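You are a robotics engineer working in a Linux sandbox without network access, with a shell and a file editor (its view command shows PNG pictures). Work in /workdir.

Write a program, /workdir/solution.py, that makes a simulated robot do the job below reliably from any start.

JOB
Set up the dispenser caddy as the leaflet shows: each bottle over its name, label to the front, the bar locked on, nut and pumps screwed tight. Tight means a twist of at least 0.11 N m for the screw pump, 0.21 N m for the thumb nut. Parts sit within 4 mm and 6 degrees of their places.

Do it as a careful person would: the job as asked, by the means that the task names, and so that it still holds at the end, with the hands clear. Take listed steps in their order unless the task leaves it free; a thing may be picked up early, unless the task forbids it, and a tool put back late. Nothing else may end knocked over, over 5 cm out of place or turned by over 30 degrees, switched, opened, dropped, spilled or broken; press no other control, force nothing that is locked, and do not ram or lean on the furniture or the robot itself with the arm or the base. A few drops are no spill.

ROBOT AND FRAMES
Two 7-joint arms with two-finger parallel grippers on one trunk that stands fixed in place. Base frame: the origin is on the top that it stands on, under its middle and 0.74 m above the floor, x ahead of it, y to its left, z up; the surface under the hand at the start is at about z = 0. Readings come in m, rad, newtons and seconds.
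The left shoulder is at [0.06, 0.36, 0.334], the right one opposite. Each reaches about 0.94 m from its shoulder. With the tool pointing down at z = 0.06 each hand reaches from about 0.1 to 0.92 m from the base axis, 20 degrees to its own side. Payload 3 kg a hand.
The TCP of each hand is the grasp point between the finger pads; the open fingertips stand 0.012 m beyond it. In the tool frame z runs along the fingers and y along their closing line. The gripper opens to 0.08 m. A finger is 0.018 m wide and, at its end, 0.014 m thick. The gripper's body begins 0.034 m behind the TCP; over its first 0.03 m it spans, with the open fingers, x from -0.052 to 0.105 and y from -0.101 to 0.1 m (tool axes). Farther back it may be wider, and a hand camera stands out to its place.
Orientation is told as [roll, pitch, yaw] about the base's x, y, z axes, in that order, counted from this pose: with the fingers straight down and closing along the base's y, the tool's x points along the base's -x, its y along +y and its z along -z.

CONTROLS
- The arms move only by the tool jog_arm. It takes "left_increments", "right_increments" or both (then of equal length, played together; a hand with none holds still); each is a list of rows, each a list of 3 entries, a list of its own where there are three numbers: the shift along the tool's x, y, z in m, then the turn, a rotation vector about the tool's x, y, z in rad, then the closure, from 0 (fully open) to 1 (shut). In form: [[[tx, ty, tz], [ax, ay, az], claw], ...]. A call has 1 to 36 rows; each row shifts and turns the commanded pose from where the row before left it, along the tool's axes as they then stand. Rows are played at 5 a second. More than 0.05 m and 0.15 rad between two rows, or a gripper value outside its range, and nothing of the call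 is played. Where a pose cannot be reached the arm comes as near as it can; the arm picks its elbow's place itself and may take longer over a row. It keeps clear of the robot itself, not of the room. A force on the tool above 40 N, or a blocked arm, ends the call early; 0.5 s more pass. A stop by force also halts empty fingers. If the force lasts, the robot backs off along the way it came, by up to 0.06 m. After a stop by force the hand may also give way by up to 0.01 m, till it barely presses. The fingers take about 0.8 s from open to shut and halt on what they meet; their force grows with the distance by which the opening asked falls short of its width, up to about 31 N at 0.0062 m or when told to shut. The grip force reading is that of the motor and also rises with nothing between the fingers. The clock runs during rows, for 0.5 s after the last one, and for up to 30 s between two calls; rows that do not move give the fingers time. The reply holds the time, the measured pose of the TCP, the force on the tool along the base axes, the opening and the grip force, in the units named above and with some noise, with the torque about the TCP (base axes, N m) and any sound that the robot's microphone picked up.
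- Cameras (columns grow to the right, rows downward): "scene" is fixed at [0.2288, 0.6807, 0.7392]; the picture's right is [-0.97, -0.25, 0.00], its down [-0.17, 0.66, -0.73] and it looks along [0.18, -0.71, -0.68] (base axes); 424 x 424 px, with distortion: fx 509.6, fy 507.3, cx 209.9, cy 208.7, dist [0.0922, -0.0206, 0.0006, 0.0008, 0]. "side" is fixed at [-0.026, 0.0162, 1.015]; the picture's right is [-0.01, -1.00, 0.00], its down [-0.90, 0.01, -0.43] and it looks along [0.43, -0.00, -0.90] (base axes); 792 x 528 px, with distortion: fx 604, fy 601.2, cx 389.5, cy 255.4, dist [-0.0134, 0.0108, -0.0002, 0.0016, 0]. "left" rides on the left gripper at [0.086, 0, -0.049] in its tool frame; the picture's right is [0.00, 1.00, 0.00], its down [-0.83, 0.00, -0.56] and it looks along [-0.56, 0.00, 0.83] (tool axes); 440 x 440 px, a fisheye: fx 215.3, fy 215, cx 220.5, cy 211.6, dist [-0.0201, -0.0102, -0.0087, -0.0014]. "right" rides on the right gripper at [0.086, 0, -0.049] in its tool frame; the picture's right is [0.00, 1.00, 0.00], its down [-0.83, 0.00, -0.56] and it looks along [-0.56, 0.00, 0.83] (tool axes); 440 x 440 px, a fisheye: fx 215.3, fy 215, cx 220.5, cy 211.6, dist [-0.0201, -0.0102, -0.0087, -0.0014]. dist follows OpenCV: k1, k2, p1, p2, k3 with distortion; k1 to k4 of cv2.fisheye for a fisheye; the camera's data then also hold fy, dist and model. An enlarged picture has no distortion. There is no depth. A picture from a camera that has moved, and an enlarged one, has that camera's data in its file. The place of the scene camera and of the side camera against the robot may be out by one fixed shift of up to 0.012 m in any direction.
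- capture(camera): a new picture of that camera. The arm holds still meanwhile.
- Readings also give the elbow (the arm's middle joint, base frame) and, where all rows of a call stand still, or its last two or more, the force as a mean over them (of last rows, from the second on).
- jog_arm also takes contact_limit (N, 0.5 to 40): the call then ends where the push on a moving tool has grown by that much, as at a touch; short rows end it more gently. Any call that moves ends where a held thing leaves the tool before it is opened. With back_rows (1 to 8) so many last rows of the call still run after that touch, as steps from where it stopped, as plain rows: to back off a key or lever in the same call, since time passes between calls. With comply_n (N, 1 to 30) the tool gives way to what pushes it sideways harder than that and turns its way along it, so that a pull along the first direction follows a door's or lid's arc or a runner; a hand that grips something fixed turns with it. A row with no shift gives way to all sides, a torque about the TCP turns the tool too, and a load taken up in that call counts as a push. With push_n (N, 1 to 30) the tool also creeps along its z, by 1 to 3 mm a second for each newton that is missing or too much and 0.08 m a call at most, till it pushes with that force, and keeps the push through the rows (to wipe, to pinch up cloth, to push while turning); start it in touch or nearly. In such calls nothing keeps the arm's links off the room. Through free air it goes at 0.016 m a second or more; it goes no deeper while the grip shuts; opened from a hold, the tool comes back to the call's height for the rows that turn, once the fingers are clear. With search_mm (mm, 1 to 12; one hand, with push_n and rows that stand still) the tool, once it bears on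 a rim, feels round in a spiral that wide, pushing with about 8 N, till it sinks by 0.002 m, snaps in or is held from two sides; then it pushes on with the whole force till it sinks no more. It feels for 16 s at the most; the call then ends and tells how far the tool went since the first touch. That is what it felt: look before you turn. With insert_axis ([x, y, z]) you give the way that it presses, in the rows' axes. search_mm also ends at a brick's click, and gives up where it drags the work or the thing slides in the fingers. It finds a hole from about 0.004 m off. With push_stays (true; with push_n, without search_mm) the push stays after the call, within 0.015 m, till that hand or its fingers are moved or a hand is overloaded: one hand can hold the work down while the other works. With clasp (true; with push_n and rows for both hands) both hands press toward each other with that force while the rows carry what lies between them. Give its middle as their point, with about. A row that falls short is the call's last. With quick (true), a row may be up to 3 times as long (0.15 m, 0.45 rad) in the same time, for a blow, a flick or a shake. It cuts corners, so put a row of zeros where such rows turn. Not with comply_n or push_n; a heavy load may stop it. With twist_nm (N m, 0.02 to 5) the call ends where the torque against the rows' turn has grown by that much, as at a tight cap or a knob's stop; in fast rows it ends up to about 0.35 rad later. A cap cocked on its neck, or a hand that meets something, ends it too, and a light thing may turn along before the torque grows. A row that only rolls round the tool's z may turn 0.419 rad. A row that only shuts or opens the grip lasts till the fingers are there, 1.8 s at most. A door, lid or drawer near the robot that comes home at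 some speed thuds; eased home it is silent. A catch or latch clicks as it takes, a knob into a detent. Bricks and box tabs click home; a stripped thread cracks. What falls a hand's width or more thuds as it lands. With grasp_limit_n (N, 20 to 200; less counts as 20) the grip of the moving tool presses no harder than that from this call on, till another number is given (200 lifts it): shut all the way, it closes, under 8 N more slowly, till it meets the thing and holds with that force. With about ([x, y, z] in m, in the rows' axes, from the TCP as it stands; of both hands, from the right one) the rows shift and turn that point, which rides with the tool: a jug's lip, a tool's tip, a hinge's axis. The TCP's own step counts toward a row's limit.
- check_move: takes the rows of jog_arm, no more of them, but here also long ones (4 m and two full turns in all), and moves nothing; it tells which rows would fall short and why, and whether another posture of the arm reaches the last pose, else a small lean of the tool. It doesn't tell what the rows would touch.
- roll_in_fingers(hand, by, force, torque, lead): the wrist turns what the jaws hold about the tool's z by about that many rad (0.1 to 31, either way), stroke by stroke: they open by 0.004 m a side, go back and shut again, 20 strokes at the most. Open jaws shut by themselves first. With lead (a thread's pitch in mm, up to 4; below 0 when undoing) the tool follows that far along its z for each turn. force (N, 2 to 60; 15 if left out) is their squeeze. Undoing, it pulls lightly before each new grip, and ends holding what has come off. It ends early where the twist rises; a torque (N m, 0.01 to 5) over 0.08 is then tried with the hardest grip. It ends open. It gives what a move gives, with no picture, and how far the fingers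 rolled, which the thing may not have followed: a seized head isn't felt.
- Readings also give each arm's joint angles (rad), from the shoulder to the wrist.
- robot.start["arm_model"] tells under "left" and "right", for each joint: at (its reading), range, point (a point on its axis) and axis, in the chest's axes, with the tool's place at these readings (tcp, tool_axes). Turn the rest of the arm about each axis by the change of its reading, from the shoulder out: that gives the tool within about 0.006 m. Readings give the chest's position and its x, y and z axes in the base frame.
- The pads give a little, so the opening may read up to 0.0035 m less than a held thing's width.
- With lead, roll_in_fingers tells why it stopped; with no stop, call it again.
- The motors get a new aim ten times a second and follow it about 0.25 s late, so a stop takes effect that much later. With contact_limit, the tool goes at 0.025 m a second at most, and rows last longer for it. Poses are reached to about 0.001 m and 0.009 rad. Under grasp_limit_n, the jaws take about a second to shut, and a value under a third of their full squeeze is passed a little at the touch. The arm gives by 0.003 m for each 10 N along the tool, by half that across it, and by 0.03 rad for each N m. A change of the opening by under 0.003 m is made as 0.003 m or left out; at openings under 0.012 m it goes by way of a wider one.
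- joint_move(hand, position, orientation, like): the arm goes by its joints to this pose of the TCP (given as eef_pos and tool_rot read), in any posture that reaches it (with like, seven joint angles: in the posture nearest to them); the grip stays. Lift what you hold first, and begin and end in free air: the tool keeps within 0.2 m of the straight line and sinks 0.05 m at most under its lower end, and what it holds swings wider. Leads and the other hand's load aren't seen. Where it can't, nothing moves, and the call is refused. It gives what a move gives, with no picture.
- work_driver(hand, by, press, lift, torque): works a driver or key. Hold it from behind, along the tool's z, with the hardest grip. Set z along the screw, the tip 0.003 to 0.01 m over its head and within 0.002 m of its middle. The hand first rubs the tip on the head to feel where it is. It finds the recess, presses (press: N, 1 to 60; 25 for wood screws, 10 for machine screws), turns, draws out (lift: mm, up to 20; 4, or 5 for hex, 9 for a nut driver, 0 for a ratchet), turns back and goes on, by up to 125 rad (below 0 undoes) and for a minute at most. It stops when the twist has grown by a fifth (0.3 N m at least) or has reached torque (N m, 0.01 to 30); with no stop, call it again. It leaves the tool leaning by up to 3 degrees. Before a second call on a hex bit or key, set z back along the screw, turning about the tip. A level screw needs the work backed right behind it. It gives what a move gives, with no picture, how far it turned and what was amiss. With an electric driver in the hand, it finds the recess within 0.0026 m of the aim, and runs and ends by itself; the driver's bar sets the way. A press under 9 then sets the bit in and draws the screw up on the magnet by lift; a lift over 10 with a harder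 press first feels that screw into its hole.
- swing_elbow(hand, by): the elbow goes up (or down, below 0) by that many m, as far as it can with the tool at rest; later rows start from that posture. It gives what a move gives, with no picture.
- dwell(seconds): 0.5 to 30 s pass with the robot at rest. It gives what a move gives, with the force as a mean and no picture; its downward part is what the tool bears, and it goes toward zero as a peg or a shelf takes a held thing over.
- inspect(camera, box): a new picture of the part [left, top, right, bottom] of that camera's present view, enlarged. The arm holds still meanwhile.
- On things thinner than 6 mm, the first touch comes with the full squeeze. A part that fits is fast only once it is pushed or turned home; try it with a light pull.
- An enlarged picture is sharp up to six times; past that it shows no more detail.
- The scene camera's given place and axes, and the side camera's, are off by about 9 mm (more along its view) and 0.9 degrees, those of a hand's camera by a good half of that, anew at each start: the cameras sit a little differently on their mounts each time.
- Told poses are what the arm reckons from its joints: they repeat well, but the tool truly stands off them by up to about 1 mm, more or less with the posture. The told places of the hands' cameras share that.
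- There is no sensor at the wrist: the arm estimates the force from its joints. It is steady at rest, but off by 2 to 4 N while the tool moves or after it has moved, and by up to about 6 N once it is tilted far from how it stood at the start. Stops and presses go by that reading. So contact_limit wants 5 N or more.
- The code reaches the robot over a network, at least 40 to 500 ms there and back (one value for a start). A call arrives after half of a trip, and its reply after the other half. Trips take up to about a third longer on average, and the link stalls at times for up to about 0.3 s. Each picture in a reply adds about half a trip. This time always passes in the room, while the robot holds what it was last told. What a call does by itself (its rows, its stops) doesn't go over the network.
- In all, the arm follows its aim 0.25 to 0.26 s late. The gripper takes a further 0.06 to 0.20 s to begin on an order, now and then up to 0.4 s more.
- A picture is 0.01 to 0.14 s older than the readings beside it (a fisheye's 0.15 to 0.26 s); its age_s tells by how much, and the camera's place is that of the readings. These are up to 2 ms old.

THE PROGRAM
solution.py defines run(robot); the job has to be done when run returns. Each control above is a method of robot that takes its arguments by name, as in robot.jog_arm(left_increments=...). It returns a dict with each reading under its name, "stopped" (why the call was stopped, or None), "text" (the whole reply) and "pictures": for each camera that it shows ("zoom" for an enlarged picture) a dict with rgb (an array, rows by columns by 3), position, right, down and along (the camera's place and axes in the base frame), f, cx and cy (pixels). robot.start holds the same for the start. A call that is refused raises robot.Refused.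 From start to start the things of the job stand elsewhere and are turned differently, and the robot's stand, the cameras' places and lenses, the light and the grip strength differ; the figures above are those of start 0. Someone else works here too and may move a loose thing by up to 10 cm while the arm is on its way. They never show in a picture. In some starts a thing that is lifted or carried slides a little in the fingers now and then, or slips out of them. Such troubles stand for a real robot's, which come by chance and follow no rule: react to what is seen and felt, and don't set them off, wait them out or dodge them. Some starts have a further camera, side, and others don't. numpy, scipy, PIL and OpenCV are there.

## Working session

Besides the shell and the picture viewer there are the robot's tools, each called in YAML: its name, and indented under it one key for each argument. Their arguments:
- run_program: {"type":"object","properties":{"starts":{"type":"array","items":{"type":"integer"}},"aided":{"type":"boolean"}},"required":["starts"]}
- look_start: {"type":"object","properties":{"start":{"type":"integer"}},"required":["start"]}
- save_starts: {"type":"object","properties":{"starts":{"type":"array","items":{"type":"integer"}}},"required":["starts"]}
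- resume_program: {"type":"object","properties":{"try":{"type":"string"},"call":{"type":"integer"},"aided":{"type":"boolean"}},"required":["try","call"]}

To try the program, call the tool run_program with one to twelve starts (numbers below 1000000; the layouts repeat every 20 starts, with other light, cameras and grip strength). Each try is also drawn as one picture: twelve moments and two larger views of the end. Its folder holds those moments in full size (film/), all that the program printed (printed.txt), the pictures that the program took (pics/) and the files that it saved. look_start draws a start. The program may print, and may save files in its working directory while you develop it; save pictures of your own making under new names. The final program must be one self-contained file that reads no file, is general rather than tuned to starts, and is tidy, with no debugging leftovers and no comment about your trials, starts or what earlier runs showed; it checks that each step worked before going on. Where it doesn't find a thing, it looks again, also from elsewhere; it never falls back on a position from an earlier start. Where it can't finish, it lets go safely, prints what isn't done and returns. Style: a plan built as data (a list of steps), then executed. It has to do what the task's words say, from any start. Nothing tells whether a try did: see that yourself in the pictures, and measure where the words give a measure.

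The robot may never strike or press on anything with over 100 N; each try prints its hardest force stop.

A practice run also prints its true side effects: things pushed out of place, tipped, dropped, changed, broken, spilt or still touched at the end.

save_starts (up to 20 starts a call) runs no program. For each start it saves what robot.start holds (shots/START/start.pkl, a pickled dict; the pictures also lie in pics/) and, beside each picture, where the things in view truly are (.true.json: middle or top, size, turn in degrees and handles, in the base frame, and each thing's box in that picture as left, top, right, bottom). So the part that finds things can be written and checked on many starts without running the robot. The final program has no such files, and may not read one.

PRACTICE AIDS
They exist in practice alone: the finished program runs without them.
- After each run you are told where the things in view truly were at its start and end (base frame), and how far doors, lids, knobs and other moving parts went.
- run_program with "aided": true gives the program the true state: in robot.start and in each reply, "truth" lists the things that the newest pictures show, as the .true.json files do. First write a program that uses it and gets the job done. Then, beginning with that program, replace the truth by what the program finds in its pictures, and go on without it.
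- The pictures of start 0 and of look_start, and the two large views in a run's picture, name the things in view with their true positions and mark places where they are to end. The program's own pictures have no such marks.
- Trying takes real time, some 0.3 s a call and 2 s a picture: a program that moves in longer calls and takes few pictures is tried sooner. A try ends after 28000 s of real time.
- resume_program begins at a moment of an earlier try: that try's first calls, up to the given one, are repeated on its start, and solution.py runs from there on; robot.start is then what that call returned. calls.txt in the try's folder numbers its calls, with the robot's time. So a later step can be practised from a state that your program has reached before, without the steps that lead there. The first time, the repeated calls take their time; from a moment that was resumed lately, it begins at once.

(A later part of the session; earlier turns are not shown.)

run_program:
  starts: [1,3,4,5,6,7,8,9,10]

```text
start 1: the program crashed; ended at 0 s after 0 calls; force stops 0; side effects: none; picture: runs/007_start1/film.png
truly, at the start (base frame, m): dispenser caddy middle [0.357, 0.076, 0.059], turned -84.0 degrees; shampoo bottle middle [0.23, 0.439, 0.056], turned 95.0 degrees; conditioner bottle middle [0.205, 0.284, 0.056], turned -25.0 degrees; body wash bottle middle [0.372, 0.269, 0.056], turned -107.0 degrees; locking bar middle [0.26, 0.023, 0.015], turned -96.0 degrees; screw pump middle [0.434, -0.148, 0.076], turned -122.0 degrees; screw pump middle [0.407, -0.208, 0.076], turned -114.0 degrees; screw pump middle [0.368, -0.369, 0.011], turned -81.0 degrees; thumb nut middle [0.192, -0.057, 0.011], turned -75.0 degrees; leaflet middle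 [0.612, 0.164, 0.133], turned -82.0 degrees; pump stand middle [0.415, -0.212, 0.047], turned -114.0 degrees
truly, at the end (base frame, m): dispenser caddy middle [0.357, 0.076, 0.059], turned -84.0 degrees; shampoo bottle middle [0.23, 0.439, 0.056], turned 95.0 degrees; conditioner bottle middle [0.205, 0.284, 0.056], turned -25.0 degrees; body wash bottle middle [0.372, 0.269, 0.056], turned -107.0 degrees; locking bar middle [0.26, 0.023, 0.015], turned -96.0 degrees; screw pump middle [0.434, -0.148, 0.076], turned -122.0 degrees; screw pump middle [0.407, -0.208, 0.076], turned -114.0 degrees; screw pump middle [0.368, -0.369, 0.011], turned -81.0 degrees; thumb nut middle [0.192, -0.057, 0.011], turned -75.0 degrees; leaflet middle [0.612, 0.164, 0.133], turned -82.0 degrees; pump stand middle [0.415, -0.212, 0.047], turned -114.0 degrees
Traceback (most recent call last):
  File "solution.py", line 4, in run
    b=Bot(robot); tr=robot.start['truth']; lg=Log(b)
                     ~~~~~~~~~~~^^^^^^^^^
KeyError: 'truth'

start 3: the program crashed; ended at 0 s after 0 calls; force stops 0; side effects: none; picture: runs/007_start3/film.png
truly, at the start (base frame, m): dispenser caddy middle [0.404, 0.12, 0.059], turned -77.0 degrees; shampoo bottle middle [0.289, 0.412, 0.056], turned -163.0 degrees; conditioner bottle middle [0.234, 0.3, 0.056], turned 167.0 degrees; body wash bottle middle [0.369, 0.36, 0.056], turned -96.0 degrees; locking bar middle [0.243, 0.108, 0.015], turned -100.0 degrees; screw pump middle [0.406, -0.147, 0.076], turned -93.0 degrees; screw pump middle [0.411, -0.212, 0.076], turned -85.0 degrees; screw pump middle [0.446, -0.342, 0.011], turned -47.0 degrees; thumb nut middle [0.168, -0.088, 0.011], turned 86.0 degrees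; leaflet middle [0.617, 0.202, 0.133], turned -83.0 degrees; pump stand middle [0.42, -0.211, 0.047], turned -85.0 degrees
truly, at the end (base frame, m): dispenser caddy middle [0.404, 0.12, 0.059], turned -77.0 degrees; shampoo bottle middle [0.289, 0.412, 0.056], turned -163.0 degrees; conditioner bottle middle [0.234, 0.3, 0.056], turned 167.0 degrees; body wash bottle middle [0.369, 0.36, 0.056], turned -96.0 degrees; locking bar middle [0.243, 0.108, 0.015], turned -100.0 degrees; screw pump middle [0.406, -0.147, 0.076], turned -93.0 degrees; screw pump middle [0.411, -0.212, 0.076], turned -85.0 degrees; screw pump middle [0.446, -0.342, 0.011], turned -47.0 degrees; thumb nut middle [0.168, -0.088, 0.011], turned 86.0 degrees; leaflet middle [0.617, 0.202, 0.133], turned -83.0 degrees; pump stand middle [0.42, -0.211, 0.047], turned -85.0 degrees
Traceback (most recent call last):
  File "solution.py", line 4, in run
    b=Bot(robot); tr=robot.start['truth']; lg=Log(b)
                     ~~~~~~~~~~~^^^^^^^^^
KeyError: 'truth'

start 4: the program crashed; ended at 0 s after 0 calls; force stops 0; side effects: none; picture: runs/007_start4/film.png
truly, at the start (base frame, m): dispenser caddy middle [0.327, 0.064, 0.059], turned -77.0 degrees; shampoo bottle middle [0.223, 0.414, 0.056], turned -128.0 degrees; conditioner bottle middle [0.262, 0.285, 0.056], turned -91.0 degrees; body wash bottle middle [0.342, 0.247, 0.056], turned -95.0 degrees; locking bar middle [0.18, 0.123, 0.015], turned -85.0 degrees; screw pump middle [0.353, -0.143, 0.076], turned -84.0 degrees; screw pump middle [0.369, -0.206, 0.076], turned -76.0 degrees; screw pump middle [0.41, -0.356, 0.011], turned -95.0 degrees; thumb nut middle [0.225, -0.077, 0.011], turned -9.0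 degrees; leaflet middle [0.515, 0.129, 0.133], turned -88.0 degrees; pump stand middle [0.378, -0.204, 0.047], turned -76.0 degrees
truly, at the end (base frame, m): dispenser caddy middle [0.327, 0.064, 0.059], turned -77.0 degrees; shampoo bottle middle [0.223, 0.414, 0.056], turned -128.0 degrees; conditioner bottle middle [0.262, 0.285, 0.056], turned -91.0 degrees; body wash bottle middle [0.342, 0.247, 0.056], turned -95.0 degrees; locking bar middle [0.18, 0.123, 0.015], turned -85.0 degrees; screw pump middle [0.353, -0.143, 0.076], turned -84.0 degrees; screw pump middle [0.369, -0.206, 0.076], turned -76.0 degrees; screw pump middle [0.41, -0.356, 0.011], turned -95.0 degrees; thumb nut middle [0.225, -0.077, 0.011], turned -9.0 degrees; leaflet middle [0.515, 0.129, 0.133], turned -88.0 degrees; pump stand middle [0.378, -0.204, 0.047], turned -76.0 degrees
Traceback (most recent call last):
  File "solution.py", line 4, in run
    b=Bot(robot); tr=robot.start['truth']; lg=Log(b)
                     ~~~~~~~~~~~^^^^^^^^^
KeyError: 'truth'

start 5: the program crashed; ended at 0 s after 0 calls; force stops 0; side effects: none; picture: runs/007_start5/film.png
truly, at the start (base frame, m): dispenser caddy middle [0.406, 0.103, 0.059], turned -115.0 degrees; shampoo bottle middle [0.426, 0.505, 0.056], turned -61.0 degrees; conditioner bottle middle [0.265, 0.299, 0.056], turned -105.0 degrees; body wash bottle middle [0.487, 0.324, 0.056], turned 164.0 degrees; locking bar middle [0.216, 0.111, 0.015], turned -110.0 degrees; screw pump middle [0.452, -0.093, 0.076], turned -109.0 degrees; screw pump middle [0.439, -0.157, 0.076], turned -101.0 degrees; screw pump middle [0.382, -0.359, 0.011], turned 83.0 degrees; thumb nut middle [0.188, -0.054,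 0.011], turned -73.0 degrees; pump stand middle [0.448, -0.158, 0.047], turned -101.0 degrees; leaflet middle [0.637, 0.085, 0.133], turned -93.0 degrees
truly, at the end (base frame, m): dispenser caddy middle [0.406, 0.103, 0.059], turned -115.0 degrees; shampoo bottle middle [0.426, 0.505, 0.056], turned -61.0 degrees; conditioner bottle middle [0.265, 0.299, 0.056], turned -105.0 degrees; body wash bottle middle [0.487, 0.324, 0.056], turned 164.0 degrees; locking bar middle [0.216, 0.111, 0.015], turned -110.0 degrees; screw pump middle [0.452, -0.093, 0.076], turned -109.0 degrees; screw pump middle [0.439, -0.157, 0.076], turned -101.0 degrees; screw pump middle [0.382, -0.359, 0.011], turned 83.0 degrees; thumb nut middle [0.188, -0.054, 0.011], turned -73.0 degrees; pump stand middle [0.448, -0.158, 0.047], turned -101.0 degrees; leaflet middle [0.637, 0.085, 0.133], turned -93.0 degrees
Traceback (most recent call last):
  File "solution.py", line 4, in run
    b=Bot(robot); tr=robot.start['truth']; lg=Log(b)
                     ~~~~~~~~~~~^^^^^^^^^
KeyError: 'truth'

start 6: the program crashed; ended at 0 s after 0 calls; force stops 0; side effects: none; picture: runs/007_start6/film.png
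truly, at the start (base frame, m): dispenser caddy middle [0.377, -0.001, 0.059], turned -70.0 degrees; shampoo bottle middle [0.158, 0.203, 0.056], turned -115.0 degrees; conditioner bottle middle [0.248, 0.243, 0.056], turned -99.0 degrees; body wash bottle middle [0.376, 0.222, 0.056], turned -132.0 degrees; locking bar middle [0.177, 0.031, 0.015], turned -56.0 degrees; screw pump middle [0.359, -0.192, 0.076], turned -118.0 degrees; screw pump middle [0.337, -0.253, 0.076], turned -110.0 degrees; screw pump middle [0.34, -0.451, 0.011], turned 175.0 degrees; thumb nut middle [0.18, -0.124, 0.011], turned -123.0 degrees; leaflet middle [0.595, 0.059, 0.133], turned -93.0 degrees; pump stand middle [0.346, -0.256, 0.047], turned -110.0 degrees
truly, at the end (base frame, m): dispenser caddy middle [0.377, -0.001, 0.059], turned -70.0 degrees; shampoo bottle middle [0.158, 0.203, 0.056], turned -115.0 degrees; conditioner bottle middle [0.248, 0.243, 0.056], turned -99.0 degrees; body wash bottle middle [0.376, 0.222, 0.056], turned -132.0 degrees; locking bar middle [0.177, 0.031, 0.015], turned -56.0 degrees; screw pump middle [0.359, -0.192, 0.076], turned -118.0 degrees; screw pump middle [0.337, -0.253, 0.076], turned -110.0 degrees; screw pump middle [0.34, -0.451, 0.011], turned 175.0 degrees; thumb nut middle [0.18, -0.124, 0.011], turned -123.0 degrees; leaflet middle [0.595, 0.059, 0.133], turned -93.0 degrees; pump stand middle [0.346, -0.256, 0.047], turned -110.0 degrees
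Traceback (most recent call last):
  File "solution.py", line 4, in run
    b=Bot(robot); tr=robot.start['truth']; lg=Log(b)
                     ~~~~~~~~~~~^^^^^^^^^
KeyError: 'truth'

start 7: the program crashed; ended at 0 s after 0 calls; force stops 0; side effects: none; picture: runs/007_start7/film.png
truly, at the start (base frame, m): dispenser caddy middle [0.34, -0.054, 0.059], turned -82.0 degrees; shampoo bottle middle [0.271, 0.279, 0.056], turned -65.0 degrees; conditioner bottle middle [0.122, 0.123, 0.056], turned -106.0 degrees; body wash bottle middle [0.215, 0.12, 0.056], turned 3.0 degrees; locking bar middle [0.133, -0.106, 0.015], turned -118.0 degrees; screw pump middle [0.256, -0.292, 0.076], turned -98.0 degrees; screw pump middle [0.256, -0.357, 0.076], turned -90.0 degrees; screw pump middle [0.24, -0.51, 0.011], turned -125.0 degrees; thumb nut middle [0.241, -0.218, 0.011], turned -72.0 degrees; leaflet middle [0.529, -0.035, 0.133], turned -94.0 degrees; pump stand middle [0.265, -0.357, 0.047], turned -90.0 degrees
truly, at the end (base frame, m): dispenser caddy middle [0.34, -0.054, 0.059], turned -82.0 degrees; shampoo bottle middle [0.271, 0.279, 0.056], turned -65.0 degrees; conditioner bottle middle [0.122, 0.123, 0.056], turned -106.0 degrees; body wash bottle middle [0.215, 0.12, 0.056], turned 3.0 degrees; locking bar middle [0.133, -0.106, 0.015], turned -118.0 degrees; screw pump middle [0.256, -0.292, 0.076], turned -98.0 degrees; screw pump middle [0.256, -0.357, 0.076], turned -90.0 degrees; screw pump middle [0.24, -0.51, 0.011], turned -125.0 degrees; thumb nut middle [0.241, -0.218, 0.011], turned -72.0 degrees; leaflet middle [0.529, -0.035, 0.133], turned -94.0 degrees; pump stand middle [0.265, -0.357, 0.047], turned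 -90.0 degrees
Traceback (most recent call last):
  File "solution.py", line 4, in run
    b=Bot(robot); tr=robot.start['truth']; lg=Log(b)
                     ~~~~~~~~~~~^^^^^^^^^
KeyError: 'truth'

start 8: the program crashed; ended at 0 s after 0 calls; force stops 0; side effects: none; picture: runs/007_start8/film.png
truly, at the start (base frame, m): dispenser caddy middle [0.37, -0.026, 0.059], turned 83.0 degrees; shampoo bottle middle [0.364, 0.305, 0.056], turned 79.0 degrees; conditioner bottle middle [0.308, 0.223, 0.056], turned -101.0 degrees; body wash bottle middle [0.389, 0.176, 0.056], turned 96.0 degrees; locking bar middle [0.211, -0.035, 0.015], turned -79.0 degrees; screw pump middle [0.506, -0.262, 0.076], turned -117.0 degrees; screw pump middle [0.484, -0.324, 0.076], turned -109.0 degrees; screw pump middle [0.354, -0.438, 0.011], turned 20.0 degrees; thumb nut middle [0.258, -0.262, 0.011], turned 44.0 degrees; pump stand middle [0.493, -0.327, 0.047], turned -109.0 degrees; leaflet middle [0.599, 0.126, 0.133], turned -98.0 degrees
truly, at the end (base frame, m): dispenser caddy middle [0.37, -0.026, 0.059], turned 83.0 degrees; shampoo bottle middle [0.364, 0.305, 0.056], turned 79.0 degrees; conditioner bottle middle [0.308, 0.223, 0.056], turned -101.0 degrees; body wash bottle middle [0.389, 0.176, 0.056], turned 96.0 degrees; locking bar middle [0.211, -0.035, 0.015], turned -79.0 degrees; screw pump middle [0.506, -0.262, 0.076], turned -117.0 degrees; screw pump middle [0.484, -0.324, 0.076], turned -109.0 degrees; screw pump middle [0.354, -0.438, 0.011], turned 20.0 degrees; thumb nut middle [0.258, -0.262, 0.011], turned 44.0 degrees; pump stand middle [0.493, -0.327, 0.047], turned -109.0 degrees; leaflet middle [0.599, 0.126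, 0.133], turned -98.0 degrees
Traceback (most recent call last):
  File "solution.py", line 4, in run
    b=Bot(robot); tr=robot.start['truth']; lg=Log(b)
                     ~~~~~~~~~~~^^^^^^^^^
KeyError: 'truth'

start 9: the program crashed; ended at 0 s after 0 calls; force stops 0; side effects: none; picture: runs/007_start9/film.png
truly, at the start (base frame, m): dispenser caddy middle [0.37, -0.022, 0.059], turned -118.0 degrees; shampoo bottle middle [0.315, 0.293, 0.056], turned -78.0 degrees; conditioner bottle middle [0.181, 0.167, 0.056], turned -40.0 degrees; body wash bottle middle [0.271, 0.195, 0.056], turned -110.0 degrees; locking bar middle [0.171, -0.071, 0.015], turned -61.0 degrees; screw pump middle [0.351, -0.266, 0.076], turned -75.0 degrees; screw pump middle [0.376, -0.326, 0.076], turned -67.0 degrees; screw pump middle [0.402, -0.386, 0.076], turned -59.0 degrees; thumb nut middle [0.161, -0.229, 0.011], turned -112.0 degrees; leaflet middle [0.601, 0.023, 0.133], turned -92.0 degrees; pump stand middle [0.385, -0.323, 0.047], turned -67.0 degrees
truly, at the end (base frame, m): dispenser caddy middle [0.37, -0.022, 0.059], turned -118.0 degrees; shampoo bottle middle [0.315, 0.293, 0.056], turned -78.0 degrees; conditioner bottle middle [0.181, 0.167, 0.056], turned -40.0 degrees; body wash bottle middle [0.271, 0.195, 0.056], turned -110.0 degrees; locking bar middle [0.171, -0.071, 0.015], turned -61.0 degrees; screw pump middle [0.351, -0.266, 0.076], turned -75.0 degrees; screw pump middle [0.376, -0.326, 0.076], turned -67.0 degrees; screw pump middle [0.402, -0.386, 0.076], turned -59.0 degrees; thumb nut middle [0.161, -0.229, 0.011], turned -112.0 degrees; leaflet middle [0.601, 0.023, 0.133], turned -92.0 degrees; pump stand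 middle [0.385, -0.323, 0.047], turned -67.0 degrees
Traceback (most recent call last):
  File "solution.py", line 4, in run
    b=Bot(robot); tr=robot.start['truth']; lg=Log(b)
                     ~~~~~~~~~~~^^^^^^^^^
KeyError: 'truth'

start 10: the program crashed; ended at 0 s after 0 calls; force stops 0; side effects: none; picture: runs/007_start10/film.png
truly, at the start (base frame, m): dispenser caddy middle [0.362, 0.131, 0.059], turned 121.0 degrees; shampoo bottle middle [0.247, 0.591, 0.056], turned 124.0 degrees; conditioner bottle middle [0.246, 0.361, 0.056], turned -87.0 degrees; body wash bottle middle [0.408, 0.308, 0.056], turned -174.0 degrees; locking bar middle [0.166, 0.164, 0.015], turned -77.0 degrees; screw pump middle [0.317, -0.083, 0.076], turned -77.0 degrees; screw pump middle [0.34, -0.144, 0.076], turned -69.0 degrees; screw pump middle [0.388, -0.264, 0.011], turned 66.0 degrees; thumb nut middle [0.213, -0.015, 0.011], turned -70.0 degrees; leaflet middle [0.587, 0.228, 0.133], turned -87.0 degrees; pump stand middle [0.348, -0.14, 0.047], turned -69.0 degrees
truly, at the end (base frame, m): dispenser caddy middle [0.362, 0.131, 0.059], turned 121.0 degrees; shampoo bottle middle [0.247, 0.591, 0.056], turned 124.0 degrees; conditioner bottle middle [0.246, 0.361, 0.056], turned -87.0 degrees; body wash bottle middle [0.408, 0.308, 0.056], turned -174.0 degrees; locking bar middle [0.166, 0.164, 0.015], turned -77.0 degrees; screw pump middle [0.317, -0.083, 0.076], turned -77.0 degrees; screw pump middle [0.34, -0.144, 0.076], turned -69.0 degrees; screw pump middle [0.388, -0.264, 0.011], turned 66.0 degrees; thumb nut middle [0.213, -0.015, 0.011], turned -70.0 degrees; leaflet middle [0.587, 0.228, 0.133], turned -87.0 degrees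; pump stand middle [0.348, -0.14, 0.047], turned -69.0 degrees
Traceback (most recent call last):
  File "solution.py", line 4, in run
    b=Bot(robot); tr=robot.start['truth']; lg=Log(b)
                     ~~~~~~~~~~~^^^^^^^^^
KeyError: 'truth'
```

```bash
cd /workdir; rm -rf runs/007_*
```

```text
(no output)
```

run_program:
  starts: [4,7,8,10,15,16,17,19]
  aided: true

```text
start 4: the program ran to its end; ended at 55 s after 38 calls; force stops 0; side effects: none; picture: runs/008_start4/film.png
truly, at the start (base frame, m): dispenser caddy middle [0.327, 0.064, 0.059], turned -77.0 degrees; shampoo bottle middle [0.223, 0.414, 0.056], turned -128.0 degrees; conditioner bottle middle [0.262, 0.285, 0.056], turned -91.0 degrees; body wash bottle middle [0.342, 0.247, 0.056], turned -95.0 degrees; locking bar middle [0.18, 0.123, 0.015], turned -85.0 degrees; screw pump middle [0.353, -0.143, 0.076], turned -84.0 degrees; screw pump middle [0.369, -0.206, 0.076], turned -76.0 degrees; screw pump middle [0.41, -0.356, 0.011], turned -95.0 degrees; thumb nut middle [0.225, -0.077, 0.011], turned -9.0 degrees; leaflet middle [0.515, 0.129, 0.133], turned -88.0 degrees; pump stand middle [0.378, -0.204, 0.047], turned -76.0 degrees
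truly, at the end (base frame, m): dispenser caddy middle [0.327, 0.064, 0.059], turned -77.0 degrees; shampoo bottle middle [0.223, 0.414, 0.056], turned -128.0 degrees; conditioner bottle middle [0.262, 0.285, 0.056], turned -91.0 degrees; body wash bottle middle [0.342, 0.247, 0.056], turned -95.0 degrees; locking bar middle [0.18, 0.123, 0.015], turned -85.0 degrees; screw pump middle [0.353, -0.143, 0.076], turned -84.0 degrees; screw pump middle [0.369, -0.206, 0.076], turned -76.0 degrees; screw pump middle [0.41, -0.356, 0.011], turned -95.0 degrees; thumb nut middle [0.225, -0.077, 0.011], turned -9.0 degrees; pump stand middle [0.378, -0.204, 0.047], turned -76.0 degrees; leaflet middle [0.515, 0.129, 0.133], turned -88.0 degrees

start 7: the program ran to its end; ended at 45 s after 38 calls; force stops 0; side effects: none; picture: runs/008_start7/film.png
truly, at the start (base frame, m): dispenser caddy middle [0.34, -0.054, 0.059], turned -82.0 degrees; shampoo bottle middle [0.271, 0.279, 0.056], turned -65.0 degrees; conditioner bottle middle [0.122, 0.123, 0.056], turned -106.0 degrees; body wash bottle middle [0.215, 0.12, 0.056], turned 3.0 degrees; locking bar middle [0.133, -0.106, 0.015], turned -118.0 degrees; screw pump middle [0.256, -0.292, 0.076], turned -98.0 degrees; screw pump middle [0.256, -0.357, 0.076], turned -90.0 degrees; screw pump middle [0.24, -0.51, 0.011], turned -125.0 degrees; thumb nut middle [0.241, -0.218, 0.011], turned -72.0 degrees; leaflet middle [0.529, -0.035, 0.133], turned -94.0 degrees; pump stand middle [0.265, -0.357, 0.047], turned -90.0 degrees
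truly, at the end (base frame, m): dispenser caddy middle [0.34, -0.054, 0.059], turned -82.0 degrees; shampoo bottle middle [0.271, 0.279, 0.056], turned -65.0 degrees; conditioner bottle middle [0.122, 0.123, 0.056], turned -106.0 degrees; body wash bottle middle [0.215, 0.12, 0.056], turned 3.0 degrees; locking bar middle [0.133, -0.106, 0.015], turned -118.0 degrees; screw pump middle [0.256, -0.292, 0.076], turned -98.0 degrees; screw pump middle [0.256, -0.357, 0.076], turned -90.0 degrees; screw pump middle [0.24, -0.51, 0.011], turned -125.0 degrees; thumb nut middle [0.241, -0.218, 0.011], turned -72.0 degrees; pump stand middle [0.265, -0.357, 0.047], turned -90.0 degrees

start 8: the program ran to its end; ended at 49 s after 38 calls; force stops 0; side effects: none; picture: runs/008_start8/film.png
truly, at the start (base frame, m): dispenser caddy middle [0.37, -0.026, 0.059], turned 83.0 degrees; shampoo bottle middle [0.364, 0.305, 0.056], turned 79.0 degrees; conditioner bottle middle [0.308, 0.223, 0.056], turned -101.0 degrees; body wash bottle middle [0.389, 0.176, 0.056], turned 96.0 degrees; locking bar middle [0.211, -0.035, 0.015], turned -79.0 degrees; screw pump middle [0.506, -0.262, 0.076], turned -117.0 degrees; screw pump middle [0.484, -0.324, 0.076], turned -109.0 degrees; screw pump middle [0.354, -0.438, 0.011], turned 20.0 degrees; thumb nut middle [0.258, -0.262, 0.011], turned 44.0 degrees; pump stand middle [0.493, -0.327, 0.047], turned -109.0 degrees; leaflet middle [0.599, 0.126, 0.133], turned -98.0 degrees
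truly, at the end (base frame, m): dispenser caddy middle [0.37, -0.026, 0.059], turned 83.0 degrees; shampoo bottle middle [0.364, 0.305, 0.056], turned 79.0 degrees; conditioner bottle middle [0.308, 0.223, 0.056], turned -101.0 degrees; body wash bottle middle [0.389, 0.176, 0.056], turned 96.0 degrees; locking bar middle [0.211, -0.035, 0.015], turned -79.0 degrees; screw pump middle [0.506, -0.262, 0.076], turned -117.0 degrees; screw pump middle [0.484, -0.324, 0.076], turned -109.0 degrees; screw pump middle [0.354, -0.438, 0.011], turned 20.0 degrees; thumb nut middle [0.258, -0.262, 0.011], turned 44.0 degrees; pump stand middle [0.493, -0.327, 0.047], turned -109.0 degrees; leaflet middle [0.599, 0.126, 0.133], turned -98.0 degrees

start 10: the program ran to its end; ended at 61 s after 38 calls; force stops 0; side effects: none; picture: runs/008_start10/film.png
truly, at the start (base frame, m): dispenser caddy middle [0.362, 0.131, 0.059], turned 121.0 degrees; shampoo bottle middle [0.247, 0.591, 0.056], turned 124.0 degrees; conditioner bottle middle [0.246, 0.361, 0.056], turned -87.0 degrees; body wash bottle middle [0.408, 0.308, 0.056], turned -174.0 degrees; locking bar middle [0.166, 0.164, 0.015], turned -77.0 degrees; screw pump middle [0.317, -0.083, 0.076], turned -77.0 degrees; screw pump middle [0.34, -0.144, 0.076], turned -69.0 degrees; screw pump middle [0.388, -0.264, 0.011], turned 66.0 degrees; thumb nut middle [0.213, -0.015, 0.011], turned -70.0 degrees; leaflet middle [0.587, 0.228, 0.133], turned -87.0 degrees; pump stand middle [0.348, -0.14, 0.047], turned -69.0 degrees
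truly, at the end (base frame, m): dispenser caddy middle [0.362, 0.131, 0.059], turned 121.0 degrees; shampoo bottle middle [0.247, 0.591, 0.056], turned 124.0 degrees; conditioner bottle middle [0.246, 0.361, 0.056], turned -87.0 degrees; body wash bottle middle [0.408, 0.308, 0.056], turned -174.0 degrees; locking bar middle [0.166, 0.164, 0.015], turned -77.0 degrees; screw pump middle [0.317, -0.083, 0.076], turned -77.0 degrees; screw pump middle [0.34, -0.144, 0.076], turned -69.0 degrees; screw pump middle [0.388, -0.264, 0.011], turned 66.0 degrees; thumb nut middle [0.213, -0.015, 0.011], turned -70.0 degrees; leaflet middle [0.587, 0.228, 0.133], turned -87.0 degrees; pump stand middle [0.348, -0.14, 0.047], turned -69.0 degrees

start 15: the program ran to its end; ended at 44 s after 38 calls; force stops 0; side effects: none; picture: runs/008_start15/film.png
truly, at the start (base frame, m): dispenser caddy middle [0.376, 0.051, 0.059], turned -89.0 degrees; shampoo bottle middle [0.299, 0.354, 0.056], turned -105.0 degrees; conditioner bottle middle [0.291, 0.257, 0.056], turned -93.0 degrees; body wash bottle middle [0.487, 0.192, 0.056], turned 174.0 degrees; locking bar middle [0.21, 0.017, 0.015], turned -85.0 degrees; screw pump middle [0.407, -0.213, 0.076], turned -88.0 degrees; screw pump middle [0.418, -0.277, 0.076], turned -80.0 degrees; screw pump middle [0.43, -0.397, 0.011], turned 43.0 degrees; thumb nut middle [0.298, -0.22, 0.011], turned 152.0 degrees; leaflet middle [0.652, 0.092, 0.133], turned -91.0 degrees; pump stand middle [0.427, -0.276, 0.047], turned -80.0 degrees
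truly, at the end (base frame, m): dispenser caddy middle [0.376, 0.051, 0.059], turned -89.0 degrees; shampoo bottle middle [0.299, 0.354, 0.056], turned -105.0 degrees; conditioner bottle middle [0.291, 0.257, 0.056], turned -93.0 degrees; body wash bottle middle [0.487, 0.192, 0.056], turned 174.0 degrees; locking bar middle [0.21, 0.017, 0.015], turned -85.0 degrees; screw pump middle [0.407, -0.213, 0.076], turned -88.0 degrees; screw pump middle [0.418, -0.277, 0.076], turned -80.0 degrees; screw pump middle [0.43, -0.397, 0.011], turned 43.0 degrees; thumb nut middle [0.298, -0.22, 0.011], turned 152.0 degrees; pump stand middle [0.427, -0.276, 0.047], turned -80.0 degrees

start 16: the program ran to its end; ended at 54 s after 38 calls; force stops 0; side effects: none; picture: runs/008_start16/film.png
truly, at the start (base frame, m): dispenser caddy middle [0.376, 0.046, 0.059], turned 98.0 degrees; shampoo bottle middle [0.266, 0.395, 0.056], turned 161.0 degrees; conditioner bottle middle [0.324, 0.276, 0.056], turned -44.0 degrees; body wash bottle middle [0.446, 0.233, 0.056], turned -85.0 degrees; locking bar middle [0.226, 0.115, 0.015], turned -81.0 degrees; screw pump middle [0.374, -0.221, 0.076], turned -71.0 degrees; screw pump middle [0.404, -0.279, 0.076], turned -63.0 degrees; screw pump middle [0.472, -0.403, 0.011], turned -77.0 degrees; thumb nut middle [0.268, -0.119, 0.011], turned -107.0 degrees; leaflet middle [0.597, 0.093, 0.133], turned -86.0 degrees; pump stand middle [0.412, -0.275, 0.047], turned -63.0 degrees
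truly, at the end (base frame, m): dispenser caddy middle [0.376, 0.046, 0.059], turned 98.0 degrees; shampoo bottle middle [0.266, 0.395, 0.056], turned 161.0 degrees; conditioner bottle middle [0.324, 0.276, 0.056], turned -44.0 degrees; body wash bottle middle [0.446, 0.233, 0.056], turned -85.0 degrees; locking bar middle [0.226, 0.115, 0.015], turned -81.0 degrees; screw pump middle [0.374, -0.221, 0.076], turned -71.0 degrees; screw pump middle [0.404, -0.279, 0.076], turned -63.0 degrees; screw pump middle [0.472, -0.403, 0.011], turned -77.0 degrees; thumb nut middle [0.268, -0.119, 0.011], turned -107.0 degrees; pump stand middle [0.412, -0.275, 0.047], turned -63.0 degrees

start 17: the program ran to its end; ended at 48 s after 38 calls; force stops 0; side effects: none; picture: runs/008_start17/film.png
truly, at the start (base frame, m): dispenser caddy middle [0.393, 0.112, 0.059], turned -109.0 degrees; shampoo bottle middle [0.226, 0.433, 0.056], turned 112.0 degrees; conditioner bottle middle [0.219, 0.324, 0.056], turned -34.0 degrees; body wash bottle middle [0.38, 0.308, 0.056], turned -57.0 degrees; locking bar middle [0.216, 0.104, 0.015], turned -87.0 degrees; screw pump middle [0.395, -0.114, 0.075], turned 164.0 degrees; screw pump middle [0.367, -0.218, 0.076], turned -99.0 degrees; screw pump middle [0.351, -0.34, 0.011], turned 14.0 degrees; thumb nut middle [0.267, -0.09, 0.011], turned 177.0 degrees; leaflet middle [0.634, 0.07, 0.133], turned -84.0 degrees; pump stand middle [0.376, -0.219, 0.047], turned -99.0 degrees
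truly, at the end (base frame, m): dispenser caddy middle [0.393, 0.112, 0.059], turned -109.0 degrees; shampoo bottle middle [0.226, 0.433, 0.056], turned 112.0 degrees; conditioner bottle middle [0.219, 0.324, 0.056], turned -34.0 degrees; body wash bottle middle [0.38, 0.308, 0.056], turned -57.0 degrees; locking bar middle [0.216, 0.104, 0.015], turned -87.0 degrees; screw pump middle [0.395, -0.114, 0.075], turned 164.0 degrees; screw pump middle [0.367, -0.218, 0.076], turned -99.0 degrees; screw pump middle [0.351, -0.34, 0.011], turned 14.0 degrees; thumb nut middle [0.267, -0.09, 0.011], turned 177.0 degrees; pump stand middle [0.376, -0.219, 0.047], turned -99.0 degrees

start 19: the program ran to its end; ended at 53 s after 38 calls; force stops 0; side effects: none; picture: runs/008_start19/film.png
truly, at the start (base frame, m): dispenser caddy middle [0.35, -0.019, 0.059], turned -111.0 degrees; shampoo bottle middle [0.265, 0.422, 0.056], turned 102.0 degrees; conditioner bottle middle [0.158, 0.201, 0.056], turned -71.0 degrees; body wash bottle middle [0.393, 0.194, 0.056], turned -122.0 degrees; locking bar middle [0.165, -0.014, 0.015], turned -61.0 degrees; screw pump middle [0.327, -0.256, 0.076], turned -83.0 degrees; screw pump middle [0.344, -0.319, 0.076], turned -75.0 degrees; screw pump middle [0.371, -0.416, 0.011], turned 63.0 degrees; thumb nut middle [0.211, -0.263, 0.011], turned -102.0 degrees; leaflet middle [0.572, 0.0, 0.133], turned -90.0 degrees; pump stand middle [0.353, -0.316, 0.047], turned -75.0 degrees
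truly, at the end (base frame, m): dispenser caddy middle [0.35, -0.019, 0.059], turned -111.0 degrees; shampoo bottle middle [0.265, 0.422, 0.056], turned 102.0 degrees; conditioner bottle middle [0.158, 0.201, 0.056], turned -71.0 degrees; body wash bottle middle [0.393, 0.194, 0.056], turned -122.0 degrees; locking bar middle [0.165, -0.014, 0.015], turned -61.0 degrees; screw pump middle [0.327, -0.256, 0.076], turned -83.0 degrees; screw pump middle [0.344, -0.319, 0.076], turned -75.0 degrees; screw pump middle [0.371, -0.416, 0.011], turned 63.0 degrees; thumb nut middle [0.211, -0.263, 0.011], turned -102.0 degrees; pump stand middle [0.353, -0.316, 0.047], turned -75.0 degrees
```

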